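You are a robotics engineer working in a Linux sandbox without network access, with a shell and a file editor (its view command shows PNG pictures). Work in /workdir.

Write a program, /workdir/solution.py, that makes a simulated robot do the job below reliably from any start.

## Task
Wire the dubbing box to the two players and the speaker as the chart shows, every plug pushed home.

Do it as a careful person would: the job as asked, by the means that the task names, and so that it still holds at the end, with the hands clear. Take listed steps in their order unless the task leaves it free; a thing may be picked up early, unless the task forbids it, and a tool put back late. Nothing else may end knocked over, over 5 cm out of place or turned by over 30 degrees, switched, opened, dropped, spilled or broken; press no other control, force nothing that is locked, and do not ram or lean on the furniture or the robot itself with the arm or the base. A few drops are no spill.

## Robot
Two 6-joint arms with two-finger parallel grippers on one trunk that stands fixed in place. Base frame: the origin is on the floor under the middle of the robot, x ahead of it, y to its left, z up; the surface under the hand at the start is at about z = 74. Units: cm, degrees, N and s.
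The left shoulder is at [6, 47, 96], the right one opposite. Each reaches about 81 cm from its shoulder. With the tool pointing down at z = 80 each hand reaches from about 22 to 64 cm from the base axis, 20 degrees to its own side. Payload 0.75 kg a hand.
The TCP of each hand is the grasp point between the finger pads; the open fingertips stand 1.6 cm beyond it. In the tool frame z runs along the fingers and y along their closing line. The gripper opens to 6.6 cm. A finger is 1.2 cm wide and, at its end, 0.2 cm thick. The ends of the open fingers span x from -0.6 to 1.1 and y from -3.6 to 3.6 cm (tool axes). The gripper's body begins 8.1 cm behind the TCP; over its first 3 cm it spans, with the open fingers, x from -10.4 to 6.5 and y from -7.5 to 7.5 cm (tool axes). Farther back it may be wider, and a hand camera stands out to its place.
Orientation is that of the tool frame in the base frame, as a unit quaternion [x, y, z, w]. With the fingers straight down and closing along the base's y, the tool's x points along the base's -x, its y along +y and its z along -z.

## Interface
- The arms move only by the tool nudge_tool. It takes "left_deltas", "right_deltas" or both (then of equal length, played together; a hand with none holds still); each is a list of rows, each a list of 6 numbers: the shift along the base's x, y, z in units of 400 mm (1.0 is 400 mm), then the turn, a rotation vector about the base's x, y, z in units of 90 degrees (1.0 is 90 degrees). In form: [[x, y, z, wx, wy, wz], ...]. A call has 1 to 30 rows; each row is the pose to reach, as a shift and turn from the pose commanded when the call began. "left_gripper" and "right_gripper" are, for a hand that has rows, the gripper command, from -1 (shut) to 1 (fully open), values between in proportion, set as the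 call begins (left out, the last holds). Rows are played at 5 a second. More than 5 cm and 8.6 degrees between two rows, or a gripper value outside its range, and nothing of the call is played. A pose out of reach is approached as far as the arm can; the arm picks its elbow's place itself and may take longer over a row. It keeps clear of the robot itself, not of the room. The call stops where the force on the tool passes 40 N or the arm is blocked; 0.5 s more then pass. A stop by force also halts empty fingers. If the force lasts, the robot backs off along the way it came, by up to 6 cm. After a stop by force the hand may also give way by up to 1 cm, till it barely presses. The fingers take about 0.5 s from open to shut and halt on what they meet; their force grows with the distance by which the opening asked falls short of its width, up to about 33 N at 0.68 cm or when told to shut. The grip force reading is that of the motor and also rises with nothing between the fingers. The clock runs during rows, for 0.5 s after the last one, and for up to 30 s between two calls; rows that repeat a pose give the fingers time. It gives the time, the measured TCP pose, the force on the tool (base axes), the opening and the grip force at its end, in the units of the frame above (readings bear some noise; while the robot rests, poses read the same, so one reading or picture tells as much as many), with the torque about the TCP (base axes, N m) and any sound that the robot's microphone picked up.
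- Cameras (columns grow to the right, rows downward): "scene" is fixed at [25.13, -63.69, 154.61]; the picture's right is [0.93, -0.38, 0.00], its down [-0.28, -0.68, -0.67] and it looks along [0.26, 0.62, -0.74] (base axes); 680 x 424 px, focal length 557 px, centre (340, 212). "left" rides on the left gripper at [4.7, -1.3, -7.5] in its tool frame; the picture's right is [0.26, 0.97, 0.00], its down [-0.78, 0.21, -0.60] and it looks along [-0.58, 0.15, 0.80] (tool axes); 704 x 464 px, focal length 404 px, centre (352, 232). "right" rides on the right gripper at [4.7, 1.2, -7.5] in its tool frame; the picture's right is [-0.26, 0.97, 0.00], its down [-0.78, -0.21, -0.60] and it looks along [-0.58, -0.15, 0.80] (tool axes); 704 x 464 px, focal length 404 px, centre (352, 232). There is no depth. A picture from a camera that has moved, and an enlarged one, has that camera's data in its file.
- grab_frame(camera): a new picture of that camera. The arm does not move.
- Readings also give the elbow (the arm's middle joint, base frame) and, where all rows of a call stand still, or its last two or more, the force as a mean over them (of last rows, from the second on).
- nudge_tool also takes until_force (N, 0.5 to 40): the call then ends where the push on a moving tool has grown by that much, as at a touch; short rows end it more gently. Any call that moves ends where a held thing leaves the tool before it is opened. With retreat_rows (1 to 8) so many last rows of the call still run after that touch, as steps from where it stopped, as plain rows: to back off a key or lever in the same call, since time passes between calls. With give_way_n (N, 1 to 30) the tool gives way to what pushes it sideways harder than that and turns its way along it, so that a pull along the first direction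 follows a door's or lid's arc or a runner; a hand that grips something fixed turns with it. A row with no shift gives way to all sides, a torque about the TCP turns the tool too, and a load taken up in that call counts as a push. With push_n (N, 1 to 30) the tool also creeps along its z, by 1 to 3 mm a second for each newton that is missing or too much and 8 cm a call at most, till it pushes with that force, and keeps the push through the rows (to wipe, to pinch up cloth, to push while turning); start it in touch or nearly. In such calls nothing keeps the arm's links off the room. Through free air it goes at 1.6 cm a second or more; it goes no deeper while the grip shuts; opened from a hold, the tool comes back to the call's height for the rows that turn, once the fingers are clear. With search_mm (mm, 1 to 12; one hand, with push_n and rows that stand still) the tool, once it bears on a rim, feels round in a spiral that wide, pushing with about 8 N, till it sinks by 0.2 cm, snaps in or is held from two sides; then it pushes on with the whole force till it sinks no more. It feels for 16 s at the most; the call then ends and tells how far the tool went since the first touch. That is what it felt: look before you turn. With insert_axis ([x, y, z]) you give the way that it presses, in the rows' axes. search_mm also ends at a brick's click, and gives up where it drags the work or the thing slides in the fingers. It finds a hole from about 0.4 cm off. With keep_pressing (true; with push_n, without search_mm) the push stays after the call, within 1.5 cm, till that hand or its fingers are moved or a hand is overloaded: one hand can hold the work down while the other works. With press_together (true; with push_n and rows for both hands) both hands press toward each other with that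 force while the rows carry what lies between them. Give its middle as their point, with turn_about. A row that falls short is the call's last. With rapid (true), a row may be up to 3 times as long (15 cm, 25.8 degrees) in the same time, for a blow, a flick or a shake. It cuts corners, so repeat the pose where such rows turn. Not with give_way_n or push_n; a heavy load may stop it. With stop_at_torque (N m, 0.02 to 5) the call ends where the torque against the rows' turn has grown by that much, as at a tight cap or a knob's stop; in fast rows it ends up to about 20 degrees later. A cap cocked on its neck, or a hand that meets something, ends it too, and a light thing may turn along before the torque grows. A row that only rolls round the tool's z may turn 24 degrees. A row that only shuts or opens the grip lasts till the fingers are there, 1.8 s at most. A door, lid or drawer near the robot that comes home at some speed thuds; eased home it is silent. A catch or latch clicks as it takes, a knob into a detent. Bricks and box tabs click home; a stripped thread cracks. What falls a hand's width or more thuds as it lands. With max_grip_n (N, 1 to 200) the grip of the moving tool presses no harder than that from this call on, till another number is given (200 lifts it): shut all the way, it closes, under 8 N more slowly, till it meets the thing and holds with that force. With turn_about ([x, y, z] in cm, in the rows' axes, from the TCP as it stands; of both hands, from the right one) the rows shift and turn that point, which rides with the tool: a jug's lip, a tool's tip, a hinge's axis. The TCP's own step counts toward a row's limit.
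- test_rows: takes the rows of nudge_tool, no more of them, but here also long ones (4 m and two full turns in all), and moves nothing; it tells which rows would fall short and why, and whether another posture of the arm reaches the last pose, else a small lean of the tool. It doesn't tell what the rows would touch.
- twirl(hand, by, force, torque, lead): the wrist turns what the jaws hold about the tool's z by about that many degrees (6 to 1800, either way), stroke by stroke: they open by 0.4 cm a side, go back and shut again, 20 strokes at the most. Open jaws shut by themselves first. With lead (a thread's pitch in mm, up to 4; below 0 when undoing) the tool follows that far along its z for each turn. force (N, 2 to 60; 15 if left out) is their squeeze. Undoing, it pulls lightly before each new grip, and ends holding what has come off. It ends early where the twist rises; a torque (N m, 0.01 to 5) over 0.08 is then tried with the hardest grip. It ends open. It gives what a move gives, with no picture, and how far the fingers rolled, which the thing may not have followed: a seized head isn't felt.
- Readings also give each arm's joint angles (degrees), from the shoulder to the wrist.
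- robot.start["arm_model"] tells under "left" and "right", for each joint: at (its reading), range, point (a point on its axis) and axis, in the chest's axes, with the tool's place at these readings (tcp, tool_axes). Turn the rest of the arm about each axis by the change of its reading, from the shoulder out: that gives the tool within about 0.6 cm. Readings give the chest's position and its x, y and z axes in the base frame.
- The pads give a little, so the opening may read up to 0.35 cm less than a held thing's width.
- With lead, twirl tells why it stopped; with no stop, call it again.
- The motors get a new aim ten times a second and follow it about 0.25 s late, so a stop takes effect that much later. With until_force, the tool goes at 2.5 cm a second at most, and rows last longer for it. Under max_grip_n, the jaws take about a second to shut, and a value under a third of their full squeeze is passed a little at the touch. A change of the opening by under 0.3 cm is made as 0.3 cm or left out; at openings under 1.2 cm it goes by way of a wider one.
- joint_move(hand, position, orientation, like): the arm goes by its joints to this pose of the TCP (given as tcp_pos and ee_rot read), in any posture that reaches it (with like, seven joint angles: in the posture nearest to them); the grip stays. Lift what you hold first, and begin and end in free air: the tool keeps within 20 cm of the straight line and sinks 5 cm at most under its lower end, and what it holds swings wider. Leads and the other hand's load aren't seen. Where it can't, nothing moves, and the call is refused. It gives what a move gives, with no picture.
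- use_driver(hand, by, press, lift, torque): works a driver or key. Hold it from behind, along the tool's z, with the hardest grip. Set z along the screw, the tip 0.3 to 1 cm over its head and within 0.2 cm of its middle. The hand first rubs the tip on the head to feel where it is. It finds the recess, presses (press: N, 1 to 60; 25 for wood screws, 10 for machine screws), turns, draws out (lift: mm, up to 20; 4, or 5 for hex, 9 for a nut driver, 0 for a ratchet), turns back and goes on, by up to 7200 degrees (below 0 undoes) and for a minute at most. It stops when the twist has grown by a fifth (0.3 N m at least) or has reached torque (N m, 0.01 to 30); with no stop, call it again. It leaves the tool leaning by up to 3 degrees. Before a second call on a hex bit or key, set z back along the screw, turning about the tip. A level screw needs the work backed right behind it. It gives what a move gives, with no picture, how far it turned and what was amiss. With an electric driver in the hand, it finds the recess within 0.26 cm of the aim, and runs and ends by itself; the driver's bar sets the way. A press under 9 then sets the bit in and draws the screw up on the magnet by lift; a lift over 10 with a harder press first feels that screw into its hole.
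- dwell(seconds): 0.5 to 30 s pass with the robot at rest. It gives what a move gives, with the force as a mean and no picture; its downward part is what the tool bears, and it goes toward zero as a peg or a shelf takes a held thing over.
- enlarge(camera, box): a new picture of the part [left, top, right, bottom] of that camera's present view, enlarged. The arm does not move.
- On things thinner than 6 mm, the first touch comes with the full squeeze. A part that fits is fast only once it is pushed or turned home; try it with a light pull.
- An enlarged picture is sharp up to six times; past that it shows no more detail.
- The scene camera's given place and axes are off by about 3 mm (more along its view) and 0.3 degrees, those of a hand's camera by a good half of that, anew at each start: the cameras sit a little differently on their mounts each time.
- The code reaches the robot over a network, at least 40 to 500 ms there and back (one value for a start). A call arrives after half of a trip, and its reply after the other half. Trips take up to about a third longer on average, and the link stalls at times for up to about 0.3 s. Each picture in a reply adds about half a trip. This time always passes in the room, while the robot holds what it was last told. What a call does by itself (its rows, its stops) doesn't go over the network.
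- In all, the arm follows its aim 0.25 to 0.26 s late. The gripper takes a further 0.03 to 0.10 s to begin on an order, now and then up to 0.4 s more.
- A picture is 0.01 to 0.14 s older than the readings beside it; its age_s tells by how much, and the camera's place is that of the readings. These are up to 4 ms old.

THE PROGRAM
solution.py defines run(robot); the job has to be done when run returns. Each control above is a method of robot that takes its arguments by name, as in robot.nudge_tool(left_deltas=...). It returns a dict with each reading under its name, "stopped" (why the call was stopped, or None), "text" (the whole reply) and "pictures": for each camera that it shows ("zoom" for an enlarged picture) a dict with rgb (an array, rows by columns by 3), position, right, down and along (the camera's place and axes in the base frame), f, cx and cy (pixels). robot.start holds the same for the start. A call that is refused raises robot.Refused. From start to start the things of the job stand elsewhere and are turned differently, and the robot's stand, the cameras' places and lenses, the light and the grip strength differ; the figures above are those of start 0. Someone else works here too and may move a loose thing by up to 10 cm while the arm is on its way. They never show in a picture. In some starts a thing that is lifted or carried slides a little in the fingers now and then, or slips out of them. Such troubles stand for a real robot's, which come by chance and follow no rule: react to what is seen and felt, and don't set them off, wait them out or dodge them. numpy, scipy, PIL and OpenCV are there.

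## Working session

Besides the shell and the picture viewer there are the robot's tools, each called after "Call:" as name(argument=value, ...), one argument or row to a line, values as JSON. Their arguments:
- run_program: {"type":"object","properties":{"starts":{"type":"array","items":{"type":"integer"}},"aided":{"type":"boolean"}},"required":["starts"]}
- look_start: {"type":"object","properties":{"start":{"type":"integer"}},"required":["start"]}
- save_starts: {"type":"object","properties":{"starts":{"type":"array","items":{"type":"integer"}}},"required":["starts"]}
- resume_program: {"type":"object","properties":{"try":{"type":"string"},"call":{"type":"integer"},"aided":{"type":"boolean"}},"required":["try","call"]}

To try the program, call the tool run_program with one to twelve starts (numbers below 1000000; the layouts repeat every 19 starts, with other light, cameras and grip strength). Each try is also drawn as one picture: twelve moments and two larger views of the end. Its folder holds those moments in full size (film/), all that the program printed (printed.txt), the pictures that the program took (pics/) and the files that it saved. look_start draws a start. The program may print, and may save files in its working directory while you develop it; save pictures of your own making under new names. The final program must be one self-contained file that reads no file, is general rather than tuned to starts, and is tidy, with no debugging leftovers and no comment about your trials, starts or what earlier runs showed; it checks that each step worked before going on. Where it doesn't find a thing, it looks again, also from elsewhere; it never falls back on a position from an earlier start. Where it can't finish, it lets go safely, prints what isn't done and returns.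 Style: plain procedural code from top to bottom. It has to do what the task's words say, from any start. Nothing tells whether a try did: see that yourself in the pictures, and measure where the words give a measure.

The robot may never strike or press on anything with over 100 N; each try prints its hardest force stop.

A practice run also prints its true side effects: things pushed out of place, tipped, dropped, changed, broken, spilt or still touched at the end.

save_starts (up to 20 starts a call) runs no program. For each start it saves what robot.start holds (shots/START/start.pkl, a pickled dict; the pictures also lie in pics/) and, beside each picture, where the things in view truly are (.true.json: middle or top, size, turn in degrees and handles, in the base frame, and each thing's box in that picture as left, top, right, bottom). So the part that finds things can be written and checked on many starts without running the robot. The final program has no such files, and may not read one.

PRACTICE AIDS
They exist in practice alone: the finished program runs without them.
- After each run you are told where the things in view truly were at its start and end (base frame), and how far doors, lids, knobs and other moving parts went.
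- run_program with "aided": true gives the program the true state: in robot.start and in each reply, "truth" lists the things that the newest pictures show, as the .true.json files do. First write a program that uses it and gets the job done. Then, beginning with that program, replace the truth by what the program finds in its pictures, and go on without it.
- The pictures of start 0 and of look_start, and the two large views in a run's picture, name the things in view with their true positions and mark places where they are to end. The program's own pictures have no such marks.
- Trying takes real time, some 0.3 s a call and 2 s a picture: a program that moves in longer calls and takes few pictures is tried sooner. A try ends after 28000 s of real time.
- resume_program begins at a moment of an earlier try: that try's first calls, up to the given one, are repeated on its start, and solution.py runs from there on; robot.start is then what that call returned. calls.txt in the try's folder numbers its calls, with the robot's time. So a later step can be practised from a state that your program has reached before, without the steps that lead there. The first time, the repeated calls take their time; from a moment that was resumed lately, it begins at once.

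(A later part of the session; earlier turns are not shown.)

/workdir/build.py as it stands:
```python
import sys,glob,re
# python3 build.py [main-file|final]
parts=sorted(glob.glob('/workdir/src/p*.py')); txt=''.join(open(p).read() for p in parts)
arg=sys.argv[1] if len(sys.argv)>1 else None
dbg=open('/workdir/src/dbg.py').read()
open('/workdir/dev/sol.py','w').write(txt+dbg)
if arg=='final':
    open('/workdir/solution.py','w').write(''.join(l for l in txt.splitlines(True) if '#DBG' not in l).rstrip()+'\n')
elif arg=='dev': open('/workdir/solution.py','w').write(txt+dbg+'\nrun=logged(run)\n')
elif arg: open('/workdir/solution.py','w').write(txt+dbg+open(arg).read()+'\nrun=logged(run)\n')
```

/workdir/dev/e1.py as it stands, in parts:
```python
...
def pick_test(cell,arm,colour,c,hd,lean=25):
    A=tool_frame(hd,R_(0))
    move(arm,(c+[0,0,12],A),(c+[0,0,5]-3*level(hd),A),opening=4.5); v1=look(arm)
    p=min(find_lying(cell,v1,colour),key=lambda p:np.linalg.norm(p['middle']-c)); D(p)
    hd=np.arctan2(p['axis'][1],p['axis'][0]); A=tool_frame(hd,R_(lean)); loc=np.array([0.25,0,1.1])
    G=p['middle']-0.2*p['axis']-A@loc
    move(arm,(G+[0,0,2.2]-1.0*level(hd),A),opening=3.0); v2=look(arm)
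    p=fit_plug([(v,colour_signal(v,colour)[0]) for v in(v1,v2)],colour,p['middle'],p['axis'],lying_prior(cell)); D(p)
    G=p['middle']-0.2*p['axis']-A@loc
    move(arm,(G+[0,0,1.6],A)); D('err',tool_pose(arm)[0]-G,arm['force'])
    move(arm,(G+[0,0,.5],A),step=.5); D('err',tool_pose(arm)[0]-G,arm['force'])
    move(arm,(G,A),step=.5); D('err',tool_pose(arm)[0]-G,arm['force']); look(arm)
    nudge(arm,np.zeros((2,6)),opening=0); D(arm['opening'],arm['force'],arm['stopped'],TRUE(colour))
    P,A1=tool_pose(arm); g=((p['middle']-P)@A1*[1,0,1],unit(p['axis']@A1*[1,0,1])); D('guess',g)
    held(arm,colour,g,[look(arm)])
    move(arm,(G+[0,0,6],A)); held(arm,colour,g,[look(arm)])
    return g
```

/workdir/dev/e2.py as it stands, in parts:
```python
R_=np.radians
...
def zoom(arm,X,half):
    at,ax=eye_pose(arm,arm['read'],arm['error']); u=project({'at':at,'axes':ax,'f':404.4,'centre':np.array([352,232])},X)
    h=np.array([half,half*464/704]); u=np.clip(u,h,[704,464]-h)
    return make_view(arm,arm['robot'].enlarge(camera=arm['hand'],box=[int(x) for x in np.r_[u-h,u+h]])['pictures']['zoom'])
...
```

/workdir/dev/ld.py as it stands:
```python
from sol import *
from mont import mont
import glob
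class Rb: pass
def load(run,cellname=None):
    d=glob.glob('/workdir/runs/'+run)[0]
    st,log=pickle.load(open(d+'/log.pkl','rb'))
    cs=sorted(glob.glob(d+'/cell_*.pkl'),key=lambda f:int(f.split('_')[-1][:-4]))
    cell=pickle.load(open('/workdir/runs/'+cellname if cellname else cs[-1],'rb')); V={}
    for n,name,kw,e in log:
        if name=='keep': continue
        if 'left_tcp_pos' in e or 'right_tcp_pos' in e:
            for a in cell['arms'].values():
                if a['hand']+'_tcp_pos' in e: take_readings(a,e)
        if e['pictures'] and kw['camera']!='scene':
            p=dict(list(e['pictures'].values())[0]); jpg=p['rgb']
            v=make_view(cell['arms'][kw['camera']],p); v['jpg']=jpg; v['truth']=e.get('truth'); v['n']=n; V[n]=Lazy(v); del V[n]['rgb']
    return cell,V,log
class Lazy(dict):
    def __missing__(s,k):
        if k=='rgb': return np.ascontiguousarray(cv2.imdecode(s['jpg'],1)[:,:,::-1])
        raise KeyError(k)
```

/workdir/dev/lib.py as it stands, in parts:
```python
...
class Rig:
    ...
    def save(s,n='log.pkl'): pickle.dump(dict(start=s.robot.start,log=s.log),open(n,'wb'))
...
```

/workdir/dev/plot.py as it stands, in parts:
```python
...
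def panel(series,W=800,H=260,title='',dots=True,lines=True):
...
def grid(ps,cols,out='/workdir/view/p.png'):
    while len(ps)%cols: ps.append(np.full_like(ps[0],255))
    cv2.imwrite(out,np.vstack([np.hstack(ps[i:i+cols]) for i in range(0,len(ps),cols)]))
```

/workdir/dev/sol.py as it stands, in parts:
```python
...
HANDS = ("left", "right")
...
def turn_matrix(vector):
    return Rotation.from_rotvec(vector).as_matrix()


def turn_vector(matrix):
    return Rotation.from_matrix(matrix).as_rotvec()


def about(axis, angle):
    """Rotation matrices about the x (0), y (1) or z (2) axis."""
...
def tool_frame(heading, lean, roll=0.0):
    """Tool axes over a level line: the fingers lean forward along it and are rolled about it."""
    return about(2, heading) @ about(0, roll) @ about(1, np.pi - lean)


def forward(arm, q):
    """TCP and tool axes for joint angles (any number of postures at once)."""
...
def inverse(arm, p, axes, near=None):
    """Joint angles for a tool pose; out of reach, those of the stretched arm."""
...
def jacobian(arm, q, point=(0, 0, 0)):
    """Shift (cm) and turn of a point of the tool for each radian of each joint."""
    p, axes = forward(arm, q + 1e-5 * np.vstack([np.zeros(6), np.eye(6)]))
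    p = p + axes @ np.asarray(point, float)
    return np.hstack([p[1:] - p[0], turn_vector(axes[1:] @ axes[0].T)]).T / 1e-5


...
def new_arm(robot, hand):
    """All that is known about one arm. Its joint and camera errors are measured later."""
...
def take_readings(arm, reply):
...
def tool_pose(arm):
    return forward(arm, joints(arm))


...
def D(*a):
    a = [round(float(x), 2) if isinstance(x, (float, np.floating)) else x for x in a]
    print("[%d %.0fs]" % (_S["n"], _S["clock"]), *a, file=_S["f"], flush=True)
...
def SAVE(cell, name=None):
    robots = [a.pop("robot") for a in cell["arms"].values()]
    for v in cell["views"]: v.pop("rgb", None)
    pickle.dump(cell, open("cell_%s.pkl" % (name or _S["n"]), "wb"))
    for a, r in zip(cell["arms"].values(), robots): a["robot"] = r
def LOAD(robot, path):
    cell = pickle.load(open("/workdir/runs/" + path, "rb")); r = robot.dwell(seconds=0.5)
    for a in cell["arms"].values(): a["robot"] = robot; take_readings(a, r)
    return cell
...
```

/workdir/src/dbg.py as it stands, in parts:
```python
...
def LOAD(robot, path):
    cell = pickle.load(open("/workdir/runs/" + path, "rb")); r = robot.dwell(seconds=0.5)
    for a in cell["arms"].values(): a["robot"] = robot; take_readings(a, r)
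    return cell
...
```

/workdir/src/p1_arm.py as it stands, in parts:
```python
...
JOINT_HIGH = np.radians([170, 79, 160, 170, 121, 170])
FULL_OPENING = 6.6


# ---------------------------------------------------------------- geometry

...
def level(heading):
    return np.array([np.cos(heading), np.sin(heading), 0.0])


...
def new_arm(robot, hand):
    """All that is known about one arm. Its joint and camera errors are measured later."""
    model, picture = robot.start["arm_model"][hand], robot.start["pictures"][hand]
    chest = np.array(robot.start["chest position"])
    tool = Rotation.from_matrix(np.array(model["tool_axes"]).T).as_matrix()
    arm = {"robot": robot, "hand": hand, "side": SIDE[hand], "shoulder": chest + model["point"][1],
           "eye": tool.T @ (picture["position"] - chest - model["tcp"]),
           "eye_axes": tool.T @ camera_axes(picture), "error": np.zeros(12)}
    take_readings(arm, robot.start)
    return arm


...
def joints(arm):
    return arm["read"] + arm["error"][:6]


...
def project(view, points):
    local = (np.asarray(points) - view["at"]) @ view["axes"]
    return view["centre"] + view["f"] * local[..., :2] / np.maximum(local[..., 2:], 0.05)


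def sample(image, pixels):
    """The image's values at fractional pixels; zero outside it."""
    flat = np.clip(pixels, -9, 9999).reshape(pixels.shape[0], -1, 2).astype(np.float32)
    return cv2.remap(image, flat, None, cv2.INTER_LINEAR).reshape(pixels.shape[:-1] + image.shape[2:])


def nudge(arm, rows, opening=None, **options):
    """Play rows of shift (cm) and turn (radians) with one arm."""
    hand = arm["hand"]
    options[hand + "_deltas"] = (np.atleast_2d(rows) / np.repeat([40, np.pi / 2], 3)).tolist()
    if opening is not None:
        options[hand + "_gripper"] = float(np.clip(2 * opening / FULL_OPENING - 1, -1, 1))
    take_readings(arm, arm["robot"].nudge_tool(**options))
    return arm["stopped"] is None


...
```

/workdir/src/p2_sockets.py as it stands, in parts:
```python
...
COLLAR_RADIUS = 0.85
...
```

View /workdir/view/p.png

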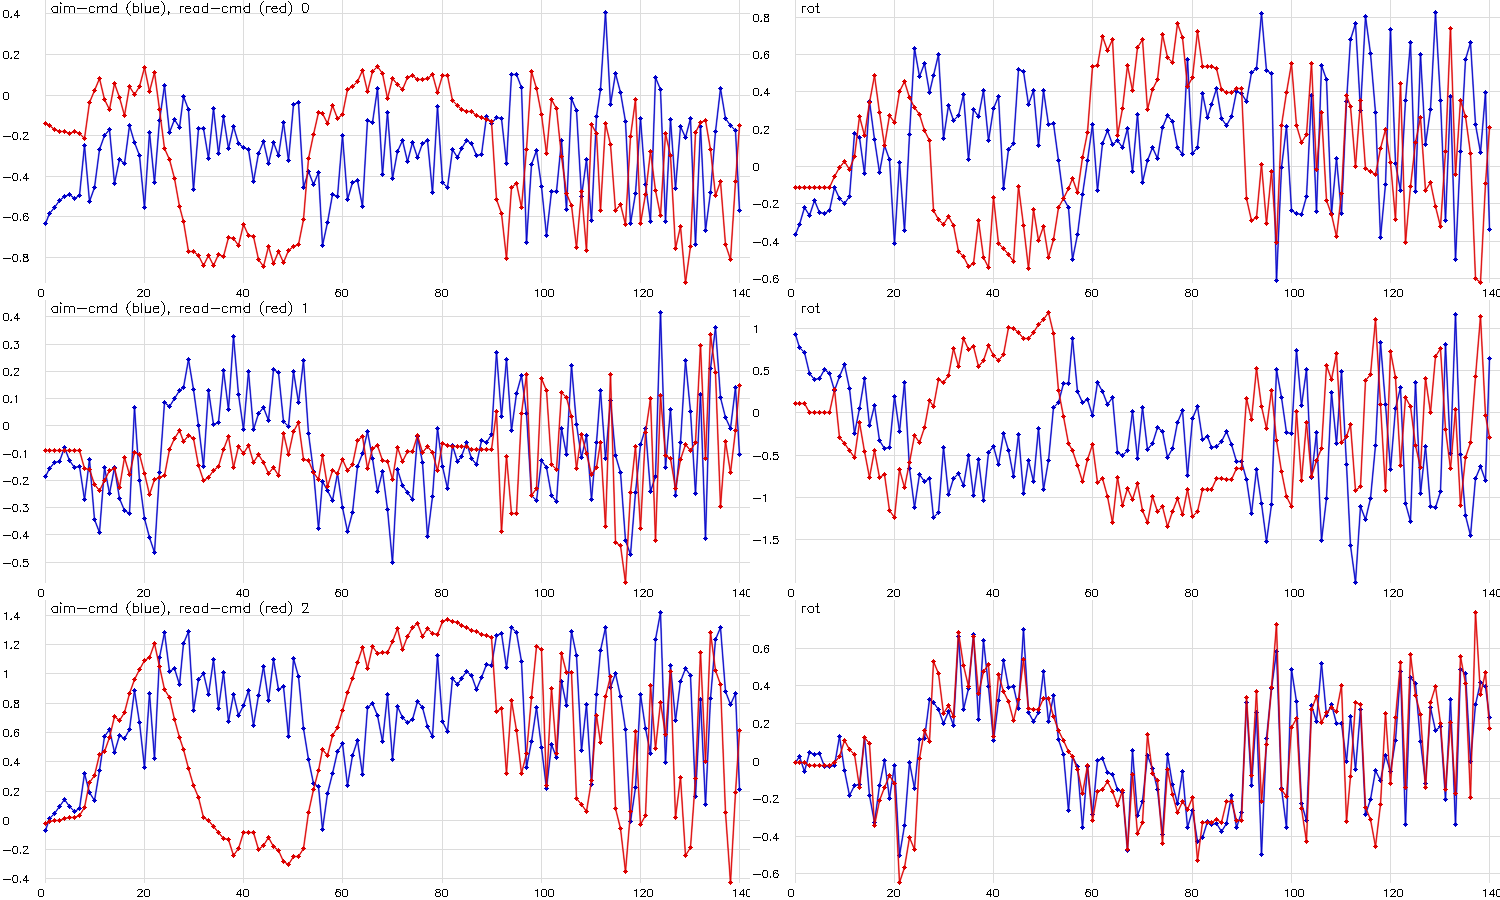

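```bash
cd /workdir && cat dev/e1.py > dev/e2.py && cat >> dev/e2.py <<'EOF'
def run(robot):
    arms=[new_arm(robot,h) for h in HANDS]; rng=np.random.default_rng(int(abs(robot.start['left_tcp_pos'][0])*100))
    cmd=[forward(a,a['read']) for a in arms]; rec=[]
    def go(poses,tag):
        kw={}
        for a,c,ps in zip(arms,cmd,poses):
            kw[a['hand']+'_deltas']=[(np.r_[(p-c[0])/40,turn_vector(A@c[1].T)/(np.pi/2)].round(9)).tolist() for p,A in ps]
        r=robot.nudge_tool(**kw)
        for i,a in enumerate(arms):
            take_readings(a,r); cmd[i]=poses[i][-1]
        rec.append([np.r_[np.degrees(inverse(a,*c,a['read'])),np.degrees(a['read']),jacobian(a,a['read']).T@np.r_[a['force']/100,a['torque']],tag,len(poses[0])] for a,c in zip(arms,cmd)])
    for (x,y,z,hd,le,ro) in [(40,25,84,0,20,10),(46,36,92,0,10,-20),(32,22,84,40,0,0)]:
        G=[(np.array([x,a['side']*y,z],float),tool_frame(R_(-a['side']*hd),R_(le),R_(-a['side']*ro))) for a in arms]
        go([[(c[0]+t*(g[0]-c[0]),turn_matrix(t*turn_vector(g[1]@c[1].T))@c[1]) for t in np.r_[np.linspace(0,1,11)[1:],1]] for c,g in zip(cmd,G)],0)
        for k in range(8): go([[(c[0]+[0.001,0,0],c[1])]*2 for c in cmd],1)
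        for k in range(8): go([[(c[0],about(2,1e-5)@c[1])]*2 for c in cmd],2)
        q0=[inverse(a,*c,a['read']) for a,c in zip(arms,cmd)]; d=np.zeros((2,6)); way=np.ones((2,6)); play=np.array([.2,.6,.35,.2,.2,.15])
        for k in range(50):
            flip=rng.random((2,6))<np.where(way*d>1,.5,.2); way=np.where(flip,-way,way)
            d+=way*(flip*2*play+rng.exponential(.2,(2,6)))
            go([[forward(a,q+R_(dd))]*(1+k%2) for a,q,dd in zip(arms,q0,d)],3)
    np.save('rec.npy',np.array(rec))
EOF
python3 build.py dev/e2.py
```

```text
(no output)
```

Call:
run_program(
  starts=[1,2,3,4],
  aided=true,
)

```text
start 1: the program ran to its end; ended at 212 s after 201 calls; force stops 0; side effects: none; picture: runs/008_start1/film.png
truly, at the start (base frame, cm): green lead middle [28.3, 4.2, 74.3]; green plug middle [25.9, 25.5, 74.6], turned 3.0 degrees; green plug middle [29.9, 25.6, 74.6], turned 3.0 degrees; white lead middle [42.1, -24.5, 74.3]; white plug middle [34.3, -12.9, 74.6], turned 27.0 degrees; white plug middle [37.8, -11.1, 74.6], turned 27.0 degrees; red lead middle [50.3, -27.8, 74.9]; red plug middle [43.6, -20.8, 74.6], turned 27.0 degrees; red plug middle [47.1, -19.0, 74.6], turned 28.0 degrees; yellow lead middle [31.2, -31.1, 74.4]; yellow plug middle [30.6, -21.3, 74.8], turned -1.0 degrees; yellow plug middle [34.8, -22.0, 74.6], turned -11.0 degrees; blue lead middle [44.3, 11.9, 74.3]; blue plug middle [43.5, 26.1, 74.6], turned -2.0 degrees; blue plug middle [47.5, 25.9, 74.6], turned -3.0 degrees; orange lead middle [46.4, 18.2, 74.4]
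truly, at the end (base frame, cm): green lead middle [28.3, 4.2, 74.3]; green plug middle [25.9, 25.5, 74.6], turned 3.0 degrees; green plug middle [29.9, 25.6, 74.6], turned 3.0 degrees; white lead middle [42.1, -24.5, 74.3]; white plug middle [34.3, -12.9, 74.6], turned 27.0 degrees; white plug middle [37.8, -11.1, 74.6], turned 27.0 degrees; red lead middle [50.3, -27.8, 74.9]; red plug middle [43.6, -20.8, 74.6], turned 27.0 degrees; red plug middle [47.1, -19.0, 74.6], turned 28.0 degrees; yellow lead middle [31.2, -31.1, 74.4]; yellow plug middle [30.6, -21.3, 74.8], turned -1.0 degrees; yellow plug middle [34.8, -22.0, 74.6], turned -11.0 degrees; blue lead middle [44.3, 11.9, 74.3]; blue plug middle [43.5, 26.1, 74.6], turned -2.0 degrees; blue plug middle [47.5, 25.9, 74.6], turned -3.0 degrees; orange lead middle [46.4, 18.2, 74.4]

start 2: the program ran to its end; ended at 206 s after 201 calls; force stops 0; side effects: none; picture: runs/008_start2/film.png
truly, at the start (base frame, cm): green lead middle [32.1, -3.9, 74.4]; green plug middle [24.4, 16.2, 74.6], turned 17.0 degrees; green plug middle [28.2, 17.3, 74.6], turned 17.0 degrees; white lead middle [43.9, -33.5, 74.3]; white plug middle [41.5, -20.3, 74.6], turned 1.0 degrees; white plug middle [43.1, -19.4, 74.6], turned 11.0 degrees; red lead middle [51.4, -47.9, 74.6]; red plug middle [47.8, -39.2, 74.8], turned 26.0 degrees; red plug middle [51.6, -38.4, 74.6], turned 10.0 degrees; yellow lead middle [31.9, -44.1, 74.4]; yellow plug middle [33.8, -34.5, 74.8], turned -15.0 degrees; yellow plug middle [37.7, -36.4, 74.6], turned -27.0 degrees; blue lead middle [38.6, 10.8, 74.4]; blue plug middle [43.5, 24.3, 74.6], turned -29.0 degrees; blue plug middle [47.0, 22.4, 74.6], turned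 -29.0 degrees; orange lead middle [33.0, 7.9, 74.5]
truly, at the end (base frame, cm): green lead middle [32.1, -3.9, 74.4]; green plug middle [28.2, 17.3, 74.6], turned 17.0 degrees; white lead middle [43.9, -33.5, 74.3]; white plug middle [41.5, -20.3, 74.6], turned 1.0 degrees; white plug middle [43.1, -19.4, 74.6], turned 11.0 degrees; red lead middle [51.4, -47.9, 74.6]; red plug middle [47.8, -39.2, 74.8], turned 26.0 degrees; red plug middle [51.6, -38.4, 74.6], turned 10.0 degrees; yellow lead middle [31.9, -44.1, 74.4]; yellow plug middle [33.8, -34.5, 74.8], turned -15.0 degrees; yellow plug middle [37.7, -36.4, 74.6], turned -27.0 degrees; blue lead middle [38.6, 10.8, 74.4]; blue plug middle [43.5, 24.3, 74.6], turned -29.0 degrees; blue plug middle [47.0, 22.4, 74.6], turned -29.0 degrees; orange lead middle [33.0, 7.9, 74.5]; orange plug middle [34.2, 27.0, 74.6], turned -9.0 degrees

start 3: the program ran to its end; ended at 198 s after 201 calls; force stops 0; side effects: none; picture: runs/008_start3/film.png
truly, at the start (base frame, cm): green lead middle [22.6, 0.8, 72.6]; green plug middle [25.1, 21.6, 74.6], turned -13.0 degrees; green plug middle [29.0, 20.7, 74.6], turned -13.0 degrees; white lead middle [31.6, -32.3, 74.3]; white plug middle [34.1, -18.7, 74.6], turned -17.0 degrees; white plug middle [38.0, -19.9, 74.6], turned -18.0 degrees; red lead middle [43.8, -50.1, 74.5]; red plug middle [47.2, -41.1, 74.8], turned -27.0 degrees; red plug middle [50.5, -43.5, 74.6], turned -36.0 degrees; yellow lead middle [51.0, -36.3, 74.4]; yellow plug middle [44.9, -28.7, 74.6], turned 27.0 degrees; yellow plug middle [48.5, -26.9, 74.6], turned 27.0 degrees; blue lead middle [41.4, 10.2, 74.3]; blue plug middle [45.2, 24.1, 74.6], turned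 -26.0 degrees; blue plug middle [48.8, 22.3, 74.6], turned -26.0 degrees; orange lead middle [30.5, 8.0, 74.3]
truly, at the end (base frame, cm): green lead middle [22.6, 0.8, 72.6]; green plug middle [25.1, 21.6, 74.6], turned -13.0 degrees; green plug middle [29.0, 20.7, 74.6], turned -13.0 degrees; white lead middle [31.6, -32.3, 74.3]; white plug middle [34.1, -18.7, 74.6], turned -17.0 degrees; white plug middle [38.0, -19.9, 74.6], turned -18.0 degrees; red lead middle [43.8, -50.1, 74.5]; red plug middle [47.2, -41.1, 74.8], turned -27.0 degrees; red plug middle [50.5, -43.5, 74.6], turned -36.0 degrees; yellow lead middle [51.0, -36.3, 74.4]; yellow plug middle [44.9, -28.7, 74.6], turned 27.0 degrees; yellow plug middle [48.5, -26.9, 74.6], turned 27.0 degrees; blue lead middle [41.4, 10.2, 74.3]; blue plug middle [45.2, 24.1, 74.6], turned -26.0 degrees; blue plug middle [48.8, 22.3, 74.6], turned -26.0 degrees; orange lead middle [30.5, 8.0, 74.3]

start 4: the program ran to its end; ended at 188 s after 201 calls; force stops 0; side effects: none; picture: runs/008_start4/film.png
truly, at the start (base frame, cm): green lead middle [36.5, 5.5, 74.3]; green plug middle [31.4, 26.4, 74.6], turned 10.0 degrees; green plug middle [35.4, 27.0, 74.6], turned 10.0 degrees; white lead middle [35.8, -49.3, 74.3]; white plug middle [32.1, -35.9, 74.6], turned 8.0 degrees; white plug middle [36.2, -35.4, 74.6], turned 8.0 degrees; red lead middle [46.9, -40.1, 74.5]; red plug middle [48.0, -30.5, 74.8], turned -13.0 degrees; red plug middle [51.7, -32.0, 74.6], turned -22.0 degrees; yellow lead middle [37.4, -35.1, 74.9]; yellow plug middle [36.0, -25.4, 74.6], turned -5.0 degrees; yellow plug middle [40.0, -25.8, 74.6], turned -5.0 degrees; blue lead middle [49.6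, 17.4, 74.3]; blue plug middle [46.8, 31.4, 74.6], turned 4.0 degrees; blue plug middle [50.8, 31.7, 74.6], turned 4.0 degrees; orange lead middle [46.9, -0.4, 74.3]
truly, at the end (base frame, cm): green lead middle [36.5, 5.5, 74.3]; green plug middle [31.4, 26.4, 74.6], turned 10.0 degrees; green plug middle [35.4, 27.0, 74.6], turned 10.0 degrees; white lead middle [35.8, -49.3, 74.3]; white plug middle [32.1, -35.9, 74.6], turned 8.0 degrees; white plug middle [36.2, -35.4, 74.6], turned 8.0 degrees; red lead middle [46.9, -40.1, 74.5]; red plug middle [48.0, -30.5, 74.8], turned -13.0 degrees; red plug middle [51.7, -32.0, 74.6], turned -22.0 degrees; yellow lead middle [37.4, -35.1, 74.9]; yellow plug middle [36.0, -25.4, 74.6], turned -5.0 degrees; yellow plug middle [40.0, -25.8, 74.6], turned -5.0 degrees; blue lead middle [49.6, 17.4, 74.3]; blue plug middle [46.8, 31.4, 74.6], turned 4.0 degrees; blue plug middle [50.8, 31.7, 74.6], turned 4.0 degrees; orange lead middle [46.9, -0.4, 74.3]
```

```bash
cd /workdir/dev; python3 - <<'EOF'
from plot import *
from sol import *
ps=[]
for s in (1,2,3,4):
    R=np.load('../runs/008_start%d/rec.npy'%s)
    for a in range(2):
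        for b in range(3):
            r=R[67*b:67*b+67,a]; lag=r[:,:6]-r[:,6:12]; dq=np.diff(r[:,6:12],axis=0,prepend=r[:1,6:12]); t=r[:,18]==3
            up=np.array([np.median(lag[t&(dq[:,j]>.1),j]) for j in range(6)]); dn=np.array([np.median(lag[t&(dq[:,j]<-.1),j]) for j in range(6)])
            sd=np.array([np.r_[lag[t&(dq[:,j]>.1),j]-up[j],lag[t&(dq[:,j]<-.1),j]-dn[j]].std() for j in range(6)])
            print(s,a,b,'d',(up-dn)/2,'b',(up+dn)/2,'sd',sd,'jit',dq[3:9,3:5].std(0),dq[10:17,3:5].std(0))
    if s in(1,2):
        for j in (0,1,2,4): ps.append(panel([R[:,0,j]-R[:,0,6+j],-R[:,0,12+j]/3],W=780,H=250,title='lag %d'%j))
grid([ps[i//2+4*(i%2)] for i in range(8)],2)
EOF
```

```text
1 0 0 d [ 0.19  0.54  0.23 -0.11 -0.06 -0.1 ] b [-0.18  0.59 -0.88  1.19  0.22 -1.48] sd [0.14 0.29 0.25 0.41 0.22 0.43] jit [0.04 0.09] [0.09 0.05]
1 0 1 d [ 0.28  0.61  0.23  0.04 -0.02  0.19] b [-0.38  0.31 -0.76  0.79  0.32 -0.9 ] sd [0.17 0.12 0.22 0.13 0.19 0.27] jit [0.   0.01] [0.02 0.03]
1 0 2 d [0.26 0.51 0.2  0.05 0.01 0.21] b [-0.41  0.43 -0.65  1.18 -0.35 -1.07] sd [0.16 0.15 0.2  0.16 0.18 0.33] jit [0.05 0.06] [0.03 0.07]
1 1 0 d [ 0.15  0.6   0.24 -0.28  0.   -0.34] b [ 0.06  0.65 -0.85 -0.2   0.13  0.21] sd [0.16 0.15 0.21 0.36 0.28 0.42] jit [0.09 0.05] [0.14 0.05]
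1 1 1 d [0.24 0.57 0.31 0.11 0.1  0.06] b [ 0.19  0.44 -0.67 -0.47  0.29  0.7 ] sd [0.13 0.13 0.23 0.15 0.19 0.2 ] jit [0.03 0.05] [0.   0.01]
1 1 2 d [ 0.25  0.64  0.36  0.06 -0.08  0.05] b [ 0.37  0.68 -0.73 -0.94 -0.13  0.93] sd [0.12 0.14 0.29 0.18 0.22 0.29] jit [0.03 0.06] [0.02 0.05]
2 0 0 d [ 0.28  0.52  0.37 -0.24 -0.   -0.31] b [-0.4   0.97 -1.22  2.08  0.22 -2.21] sd [0.17 0.09 0.24 0.47 0.25 0.47] jit [0.17 0.06] [0.03 0.09]
2 0 1 d [ 0.29  0.56  0.42  0.08 -0.01  0.19] b [-0.5   0.65 -0.77  1.17  0.24 -1.4 ] sd [0.1  0.14 0.2  0.13 0.18 0.25] jit [0.03 0.05] [0.   0.01]
2 0 2 d [0.23 0.49 0.42 0.07 0.03 0.01] b [-0.86  0.78 -0.65  1.66 -0.76 -1.91] sd [0.09 0.14 0.2  0.17 0.23 0.3 ] jit [0.04 0.1 ] [0.02 0.06]
2 1 0 d [ 0.34  0.54  0.41  0.05  0.03 -0.12] b [ 0.11  0.62 -0.95 -0.53  0.18  0.44] sd [0.12 0.11 0.16 0.4  0.22 0.39] jit [0.1  0.04] [0.1  0.06]
2 1 1 d [0.36 0.62 0.38 0.07 0.03 0.19] b [ 0.11  0.39 -0.52 -0.56  0.16  0.8 ] sd [0.1  0.08 0.16 0.14 0.17 0.26] jit [0.03 0.04] [0.   0.01]
2 1 2 d [0.37 0.57 0.36 0.03 0.06 0.09] b [ 0.45  0.66 -0.68 -1.05 -0.23  1.09] sd [0.17 0.11 0.21 0.14 0.22 0.25] jit [0.03 0.07] [0.05 0.05]
3 0 0 d [ 0.19  0.52  0.38 -0.26 -0.01 -0.21] b [-0.23  1.1  -1.14  1.49  0.23 -1.53] sd [0.09 0.09 0.21 0.36 0.18 0.45] jit [0.02 0.09] [0.14 0.05]
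3 0 1 d [0.21 0.63 0.4  0.12 0.04 0.18] b [-0.26  0.64 -0.61  0.94  0.06 -1.11] sd [0.07 0.27 0.19 0.18 0.16 0.24] jit [0.01 0.07] [0.   0.01]
3 0 2 d [ 0.2   0.53  0.35 -0.   -0.    0.11] b [-0.54  0.79 -0.62  1.48 -0.63 -1.5 ] sd [0.09 0.11 0.14 0.16 0.16 0.26] jit [0.07 0.02] [0.03 0.06]
3 1 0 d [ 0.29  0.57  0.33 -0.2   0.03 -0.12] b [-0.18  0.4  -0.88  1.05  0.21 -1.1 ] sd [0.1  0.1  0.11 0.32 0.22 0.39] jit [0.03 0.09] [0.01 0.1 ]
3 1 1 d [0.29 0.61 0.27 0.01 0.04 0.18] b [-0.    0.21 -0.78 -0.11  0.38  0.29] sd [0.08 0.12 0.26 0.17 0.17 0.26] jit [0.   0.02] [0.03 0.04]
3 1 2 d [0.29 0.55 0.29 0.04 0.04 0.12] b [ 0.21  0.59 -0.85 -0.53  0.13  0.61] sd [0.11 0.13 0.22 0.15 0.22 0.3 ] jit [0.03 0.07] [0.02 0.05]
4 0 0 d [ 0.18  0.56  0.26 -0.14  0.05 -0.12] b [-0.18  0.76 -0.72  1.51 -0.05 -1.63] sd [0.11 0.14 0.15 0.39 0.2  0.43] jit [0.15 0.06] [0.13 0.07]
4 0 1 d [ 0.23  0.6   0.26  0.09 -0.06  0.15] b [-0.2   0.34 -0.31  0.99 -0.02 -1.11] sd [0.07 0.25 0.17 0.2  0.18 0.21] jit [0.03 0.04] [0.   0.02]
4 0 2 d [ 0.2   0.61  0.2   0.08 -0.    0.18] b [-0.49  0.61 -0.32  1.46 -0.77 -1.38] sd [0.11 0.12 0.19 0.18 0.23 0.19] jit [0.03 0.08] [0.02 0.05]
4 1 0 d [ 0.15  0.59  0.31 -0.35 -0.08 -0.29] b [-0.18  0.53 -1.01  1.14  0.3  -1.19] sd [0.15 0.11 0.13 0.44 0.19 0.42] jit [0.1  0.09] [0.09 0.04]
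4 1 1 d [0.25 0.64 0.35 0.05 0.02 0.18] b [-0.08  0.24 -0.82 -0.    0.38  0.19] sd [0.09 0.13 0.18 0.17 0.18 0.22] jit [0.   0.02] [0.   0.01]
4 1 2 d [0.22 0.56 0.35 0.   0.01 0.13] b [ 0.29  0.6  -0.71 -0.61  0.04  0.53] sd [0.09 0.1  0.12 0.14 0.15 0.22] jit [0.04 0.09] [0.   0.02]
```

View /workdir/view/p.png

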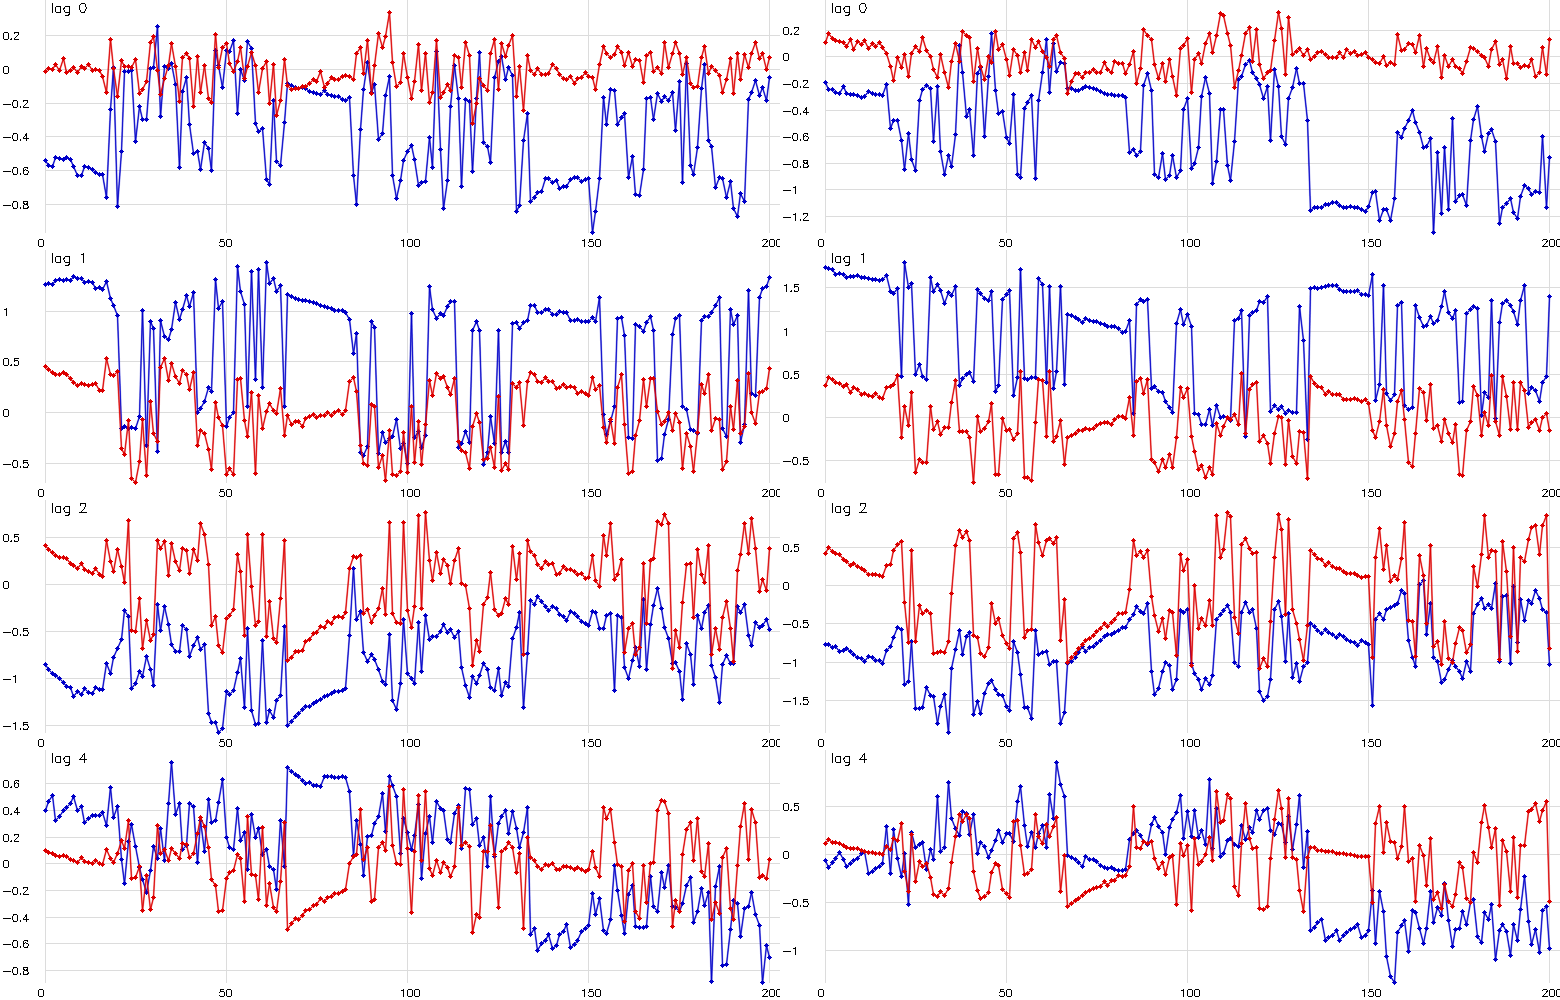

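```bash
cd /workdir/dev; cat > t10.py <<'EOF'
from plot import *
from sol import *
d=np.array([.25,.57,.33,.03,.02,.1])
def test(gain,creep=0.0,out=False):
  E=[];S=[];N=[]
  for s in (1,2,3,4):
    R=np.load('../runs/008_start%d/rec.npy'%s)
    for a in range(2):
        arm={'shoulder':np.zeros(3)}; r=R[:,a]; lag=np.zeros(6)
        for i in range(1,len(r)):
            dc=r[i,:6]-r[i-1,:6]; dq=r[i,6:12]-r[i-1,6:12]
            want=lag+dc; pred=want-np.clip(want,-d,d); pred=pred+creep*np.clip(want,-d,d)*(pred==0)
            J=jacobian(arm,np.radians(r[i,6:12]),[-2,0,2.4])[:3]/57.3
            if r[i,18]==3 and i%67>22: E.append(J@(dq-pred)); S.append([np.linalg.norm(J@dc),np.linalg.norm(J@pred),r[i,19],i//67]);N.append(dq-pred)
            lag=want-dq
            moved=np.clip(np.abs(dq)/.15,0,1)**2
            lag=lag+gain*(moved*np.sign(dq)*d+(1-moved)*np.clip(lag,-1.5*d,1.5*d)-lag)
  return np.array(E),np.array(S),np.array(N)
for g in (.1,.2,.3,.5,.8,1):
  for c in (0,.05): E,S,N=test(g,c); print(g,c,E.std(0).round(3)*10,N.std(0))
E,S,N=test(.3)
for lo,hi in [(0,.2),(.2,.4),(.4,.8),(.8,3)]: m=(S[:,0]>lo)&(S[:,0]<hi); print(lo,hi,m.sum(),E[m].std(0)*10,N[m].std(0))
for k in (1,2): m=S[:,2]==k; print('rows',k,E[m].std(0)*10,N[m].std(0))
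for k in (0,1,2): m=S[:,3]==k; print('pose',k,E[m].std(0)*10,N[m].std(0))
EOF
python3 t10.py
```

```text
0.1 0 [0.91 0.89 1.12] [0.12 0.14 0.17 0.29 0.21 0.33]
0.1 0.05 [0.91 0.88 1.11] [0.12 0.14 0.17 0.29 0.21 0.33]
0.2 0 [0.81 0.79 0.92] [0.11 0.12 0.16 0.29 0.2  0.32]
0.2 0.05 [0.81 0.79 0.91] [0.11 0.12 0.16 0.29 0.2  0.32]
0.3 0 [0.8  0.78 0.87] [0.11 0.12 0.15 0.29 0.21 0.33]
0.3 0.05 [0.8  0.78 0.87] [0.11 0.12 0.15 0.29 0.21 0.32]
0.5 0 [0.84 0.79 0.88] [0.11 0.12 0.16 0.31 0.21 0.34]
0.5 0.05 [0.84 0.79 0.88] [0.11 0.12 0.16 0.31 0.21 0.34]
0.8 0 [0.93 0.85 0.94] [0.12 0.12 0.17 0.34 0.23 0.37]
0.8 0.05 [0.92 0.85 0.94] [0.12 0.12 0.17 0.34 0.23 0.37]
1 0 [1.01 0.92 1.01] [0.12 0.13 0.18 0.37 0.25 0.4 ]
1 0.05 [1.01 0.91 1.  ] [0.12 0.13 0.18 0.37 0.25 0.4 ]
0 0.2 80 [0.66 0.72 0.7 ] [0.1  0.09 0.13 0.34 0.21 0.35]
0.2 0.4 186 [0.72 0.7  0.85] [0.11 0.11 0.13 0.28 0.22 0.32]
0.4 0.8 392 [0.8  0.76 0.83] [0.11 0.11 0.16 0.3  0.2  0.32]
0.8 3 398 [0.87 0.84 0.95] [0.12 0.13 0.17 0.29 0.2  0.33]
rows 1 [0.86 0.79 0.91] [0.11 0.12 0.16 0.29 0.21 0.31]
rows 2 [0.74 0.77 0.83] [0.11 0.12 0.15 0.3  0.2  0.34]
pose 0 [0.8  0.79 0.88] [0.13 0.11 0.14 0.45 0.22 0.46]
pose 1 [0.82 0.75 0.97] [0.1  0.13 0.17 0.17 0.18 0.22]
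pose 2 [0.79 0.8  0.74] [0.11 0.12 0.15 0.18 0.21 0.24]
```

```bash
cd /workdir
python3 - <<'EOF'
s=open('/workdir/src/p1_arm.py').read()
i=s.index('def nudge(arm'); 
s=s[:i]+'''# ---------------------------------------------------------------- moving

def drive(arm, aims, opening=None, touching=False, **options):
    """Send the motors' aim through these joint angles, and keep track of how far the joints trail it."""
    hand, before = arm["hand"], arm["read"]
    p, axes = forward(arm, np.vstack([arm["aim"], aims]))
    rows = np.hstack([(p[1:] - p[0]) / 40, turn_vector(axes[1:] @ axes[0].T) / (np.pi / 2)])
    options[hand + "_deltas"] = rows.round(7).tolist()
    if opening is not None:
        options[hand + "_gripper"] = float(np.clip(2 * opening / FULL_OPENING - 1, -1, 1))
    take_readings(arm, arm["robot"].nudge_tool(**options))
    moved, lag = arm["read"] - before, aims[-1] - arm["read"]
    if arm["stopped"]:
        lag = np.zeros(6)
    elif not touching:
        sliding = np.clip(moved / np.radians(0.15), -1, 1)
        expected = sliding**3 * PLAY + (1 - np.abs(sliding**3)) * np.clip(lag, -1.5 * PLAY, 1.5 * PLAY)
        lag += np.clip(0.3 + np.abs(moved).max() / np.radians(25), 0, 1) * (expected - lag)
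    arm["aim"] = arm["read"] + lag
    return not arm["stopped"]


def grip(arm, opening):
    return drive(arm, [arm["aim"]] * 2, opening, touching=True)


def follow(arm, postures, load=None, settle=1, **options):
    """Move through true postures, the first being the present one, leading each joint by its friction.

    load is the further lead that makes the tool press on something."""
    lead, aims = np.clip((arm["aim"] - arm["read"]) / PLAY, -1, 1), []
    for before, q in zip(postures, postures[1:]):
        lead = np.clip(lead + (q - before) / np.radians(0.025), -1, 1)
        aims.append(q - arm["error"][:6] + lead * PLAY + (0 if load is None else load))
    aims += aims[-1:] * settle
    return all(drive(arm, aims[first:first + 30], touching=load is not None, **options)
               for first in range(0, len(aims), 30))


def route(arm, q, poses, step=3.0):
    """Postures along straight lines from the posture q through the poses, in small steps."""
    p, axes = forward(arm, q)
    postures = [q]
    for goal, goal_axes in poses:
        shift, turn = goal - p, turn_vector(goal_axes @ axes.T)
        count = int(np.ceil(max(np.linalg.norm(shift) / step, np.linalg.norm(turn) / np.radians(6), 1)))
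        for part in np.arange(1, count + 1) / count:
            postures.append(inverse(arm, p + part * shift, turn_matrix(part * turn) @ axes, postures[-1]))
        p, axes = goal, goal_axes
    return np.array(postures)


def move(arm, *poses, step=3.0, **options):
    return follow(arm, route(arm, joints(arm), poses, step), **options)


def lead_for(arm, point, force):
    """How far the motors' aim must lead the joints for a point of the tool to press with this force."""
    return force @ jacobian(arm, joints(arm), point)[:3] / STIFFNESS
'''
s=s.replace("FULL_OPENING = 6.6\n","""FULL_OPENING = 6.6
PLAY = np.radians([0.25, 0.57, 0.33, 0.03, 0.03, 0.1])          # by so much friction holds each joint back
STIFFNESS = 100 * np.degrees([2.4, 2.6, 4.0, 0.4, 1.2, 0.4])    # N cm for each radian
""")
s=s.replace("    take_readings(arm, robot.start)\n","    take_readings(arm, robot.start)\n    arm[\"aim\"] = arm[\"read\"]\n")
open('/workdir/src/p1_arm.py','w').write(s)
s=open('/workdir/src/dbg.py').read()
s=s.replace('a["robot"] = robot; take_readings(a, r)','a["robot"] = robot; take_readings(a, r); a.setdefault("aim", a["read"])')
s+='''def START(): 
    import os; return int(os.getcwd().split("start")[-1].split("_")[0])
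'''
open('/workdir/src/dbg.py','w').write(s)
s=open('/workdir/src/p2_sockets.py').read()
s+='''

def measure_collar(view, place, heading, shade, reach=0.8):
    """The exact place of a collar near the given one, and how much of its rim was seen."""
    grey = cv2.GaussianBlur(view["rgb"].astype(np.float32).mean(2), (0, 0), 0.5 + view["f"] / 1200)
    plane, grain = about(2, heading)[:, 1:].T, 0.025
    ticks = np.arange(-round((reach + 1.0) / grain), round((reach + 1.0) / grain) + 1) * grain
    flat = np.stack(np.meshgrid(ticks, ticks), -1)
    patch = cv2.GaussianBlur(shade * np.log(sample(grey, project(view, place + flat @ plane)) + 12), (0, 0), 1.6)
    slope = np.stack(np.gradient(patch)[::-1], -1)
    slope /= np.linalg.norm(slope, axis=-1, keepdims=True) + 0.015
    middle = slice(len(ticks) // 2 - 40, len(ticks) // 2 + 41)
    radius = np.linalg.norm(flat[middle, middle], axis=-1, keepdims=True) + 1e-9
    ring = np.exp(-((radius - COLLAR_RADIUS) / 0.03) ** 2)
    votes = cv2.matchTemplate(slope, np.float32(-flat[middle, middle] / radius * ring / ring.sum()), cv2.TM_CCORR)
    circle = np.r_[ticks[40 + np.array(cv2.minMaxLoc(votes)[3])], COLLAR_RADIUS]
    angles = np.arange(90) * np.pi / 45
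    spokes = np.stack([np.cos(angles), np.sin(angles)], 1)
    design = np.c_[spokes, np.ones(len(spokes))]
    steps = np.linspace(-0.12, 0.12, 33)
    for width in (0.06, 0.03, 0.02, 0.015):
        points = place + (circle[:2] + (circle[2] + steps)[:, None, None] * spokes) @ plane
        profile = sample(grey, project(view, points))
        drop = np.maximum(shade * (profile[:-2] - profile[2:]), 0) ** 2 + 1e-9
        off = steps[1:-1] @ drop / drop.sum(0)
        contrast = shade * np.log((profile[:8].mean(0) + 8) / (profile[-8:].mean(0) + 8))
        weight = (contrast > 0.2) / (1 + (off / width) ** 2) ** 2
        circle += np.linalg.solve((design.T * weight) @ design + 0.1 * np.eye(3), (design.T * weight) @ off)
    seen = np.mean((contrast > 0.2) & (np.abs(off) < 0.02))
    return view["at"] + (place + circle[:2] @ plane - view["at"]) * COLLAR_RADIUS / circle[2], seen
'''
open('/workdir/src/p2_sockets.py','w').write(s)
EOF
sed -i 's/nudge(arm,np.zeros((2,6)),opening=0)/grip(arm,0)/' dev/e1.py
python3 build.py; cd dev; python3 - <<'EOF'
from ld import *
for run,c in (('005_start1','005_start1'),('006_start1','005_start1'),('005_start12','005_start12')):
    cell,V,log=load(run,c+'/cell_55.pkl'); S=cell['sockets'][8]; hd=cell['units'][2,2]
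    for n,v in V.items():
        if v['arm']['hand']=='right' and (n>46 or run[2]=='6'):
            t=time.time(); X,seen=measure_collar(v,S,hd,1); r=X-v['at']; H=v['at']+r*((S-v['at'])@level(hd))/(r@level(hd)); print(run,n,int(v['f']),X-S,H-S,round(seen,2),round(time.time()-t,3))
EOF
```

```text
005_start1 48 404 [-0.19  0.05  0.13] [0.   0.06 0.06] 0.57 0.028
005_start1 49 747 [ 0.33 -0.38 -0.95] [-0.   -0.38 -0.81] 0.11 0.016
005_start1 51 404 [-0.17  0.14  0.1 ] [0.   0.14 0.03] 0.82 0.016
005_start1 52 747 [ 0.24  0.14 -0.1 ] [0.   0.14 0.  ] 0.47 0.016
005_start1 54 404 [-0.14  0.13  0.12] [0.   0.14 0.04] 0.59 0.016
005_start1 55 747 [-0.06  0.14  0.07] [0.   0.14 0.04] 0.6 0.016
006_start1 3 947 [-0.02  0.13  0.08] [0.   0.13 0.06] 0.62 0.017
006_start1 5 949 [-0.03  0.13  0.07] [0.   0.13 0.05] 0.6 0.016
006_start1 8 1423 [0.02 0.14 0.06] [0.   0.14 0.07] 0.64 0.016
006_start1 10 949 [0.11 0.21 0.  ] [0.   0.21 0.09] 0.6 0.015
006_start1 12 949 [0.09 0.1  0.08] [0.   0.1  0.14] 0.6 0.016
006_start1 14 404 [-0.07  0.11  0.18] [0.   0.11 0.12] 1.0 0.016
006_start1 16 404 [-0.16  0.08  0.31] [0.   0.09 0.15] 1.0 0.016
005_start12 48 404 [-0.22 -0.12  0.09] [ 0.   -0.12  0.  ] 0.7 0.017
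005_start12 49 749 [ 0.35 -0.14 -0.17] [ 0.   -0.13 -0.03] 0.42 0.016
005_start12 51 404 [-0.21 -0.11  0.07] [ 0.   -0.11 -0.03] 0.64 0.016
005_start12 52 747 [-0.1  -0.11  0.01] [ 0.   -0.11 -0.03] 0.64 0.016
005_start12 54 404 [ 0.1  -0.11 -0.08] [ 0.   -0.11 -0.02] 0.49 0.016
005_start12 55 747 [ 0.08 -0.1  -0.06] [ 0.   -0.1  -0.02] 0.53 0.015
```

```bash
cd /workdir && cat dev/e1.py > dev/e2.py && cat >> dev/e2.py <<'EOF'
def run(robot):
    cell=LOAD(robot,'005_start%d/cell_55.pkl'%START()); arm=cell['arms']['right']; g=cell['g']
    S=cell['sockets'][8].copy(); hd=cell['units'][2,2]; A=tool_frame(hd,R_(25),R_(15)); n=level(hd); F=about(2,hd)
    T=g[0]+2.5*g[1]
    def tip():
        P,A1=tool_pose(arm); return (P+A1@T-S)@F
    def goto(d,force=None,**k):
        move(arm,(S+F@np.array(d)-A@T,A),load=None if force is None else lead_for(arm,T,force*n),**k); D('  goto',np.array(d),force,'tip',tip(),arm['force'],arm['stopped'],[l for l in arm['told'].split('\n') if not l.startswith(('left','right','chest','clock'))])
    goto([-5,0,3]); goto([-2,0.3,-.5]); goto([-1.2,0.3,-.5])
    v=zoom(arm,S,120); X,seen=measure_collar(v,S,hd,1); D('collar',X-S,seen); S=X
    for off in [(0,0),(0,0),(.15,0),(-.15,0),(0,.15),(0,-.15),(.25,0),(0,.25),(0,-.25),(0,0),(0,0)]:
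        D('try',off)
        for k in range(4):
            goto([-.3,*off])
            if np.linalg.norm(tip()[1:]-off)<.08 and k: break
        zoom(arm,S,80)
        goto([.45,*off],force=1,step=.8); zoom(arm,S,80)
        t=tip()
        goto([-.4,*t[1:]],force=0,step=.8)
    SAVE(cell)
EOF
python3 build.py dev/e2.py
```

```text
(no output)
```

Call:
resume_program(
  try="005_start1",
  call=55,
)

```text
start 1: the program ran to its end; ended at 154 s after 89 calls; force stops 0; side effects: copy yellow lead b is still touched; picture: runs/009_start1/film.png
truly, at the start (base frame, cm): green lead middle [28.3, 4.2, 74.3]; green plug middle [25.9, 25.5, 74.6], turned 3.0 degrees; green plug middle [29.9, 25.6, 74.6], turned 3.0 degrees; white lead middle [42.1, -24.5, 74.3]; white plug middle [34.3, -12.9, 74.6], turned 27.0 degrees; white plug middle [37.8, -11.1, 74.6], turned 27.0 degrees; red lead middle [50.3, -27.8, 74.9]; red plug middle [43.6, -20.8, 74.6], turned 27.0 degrees; red plug middle [47.1, -19.0, 74.6], turned 28.0 degrees; yellow lead middle [31.2, -31.1, 74.4]; yellow plug middle [30.6, -21.3, 74.8], turned -1.0 degrees; yellow plug middle [34.8, -22.0, 74.6], turned -11.0 degrees; blue lead middle [44.3, 11.9, 74.3]; blue plug middle [43.5, 26.1, 74.6], turned -2.0 degrees; blue plug middle [47.5, 25.9, 74.6], turned -3.0 degrees; orange lead middle [46.4, 18.2, 74.4]
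truly, at the end (base frame, cm): green lead middle [28.3, 4.2, 74.3]; green plug middle [25.9, 25.5, 74.6], turned 3.0 degrees; green plug middle [29.9, 25.6, 74.6], turned 3.0 degrees; white lead middle [42.1, -24.5, 74.3]; white plug middle [34.3, -12.9, 74.7], turned 27.0 degrees; white plug middle [37.8, -11.1, 74.7], turned 27.0 degrees; red lead middle [50.3, -27.8, 74.9]; red plug middle [43.6, -20.8, 74.6], turned 27.0 degrees; red plug middle [47.1, -19.0, 74.6], turned 28.0 degrees; yellow lead middle [40.5, -27.7, 75.5]; yellow plug middle [29.4, -20.7, 74.7], turned 52.0 degrees; yellow plug middle [52.8, -23.4, 78.1], turned -89.0 degrees; blue lead middle [44.3, 11.9, 74.3]; blue plug middle [43.5, 26.1, 74.6], turned -2.0 degrees; blue plug middle [47.5, 25.9, 74.6], turned -3.0 degrees; orange lead middle [46.4, 18.2, 74.4]
```

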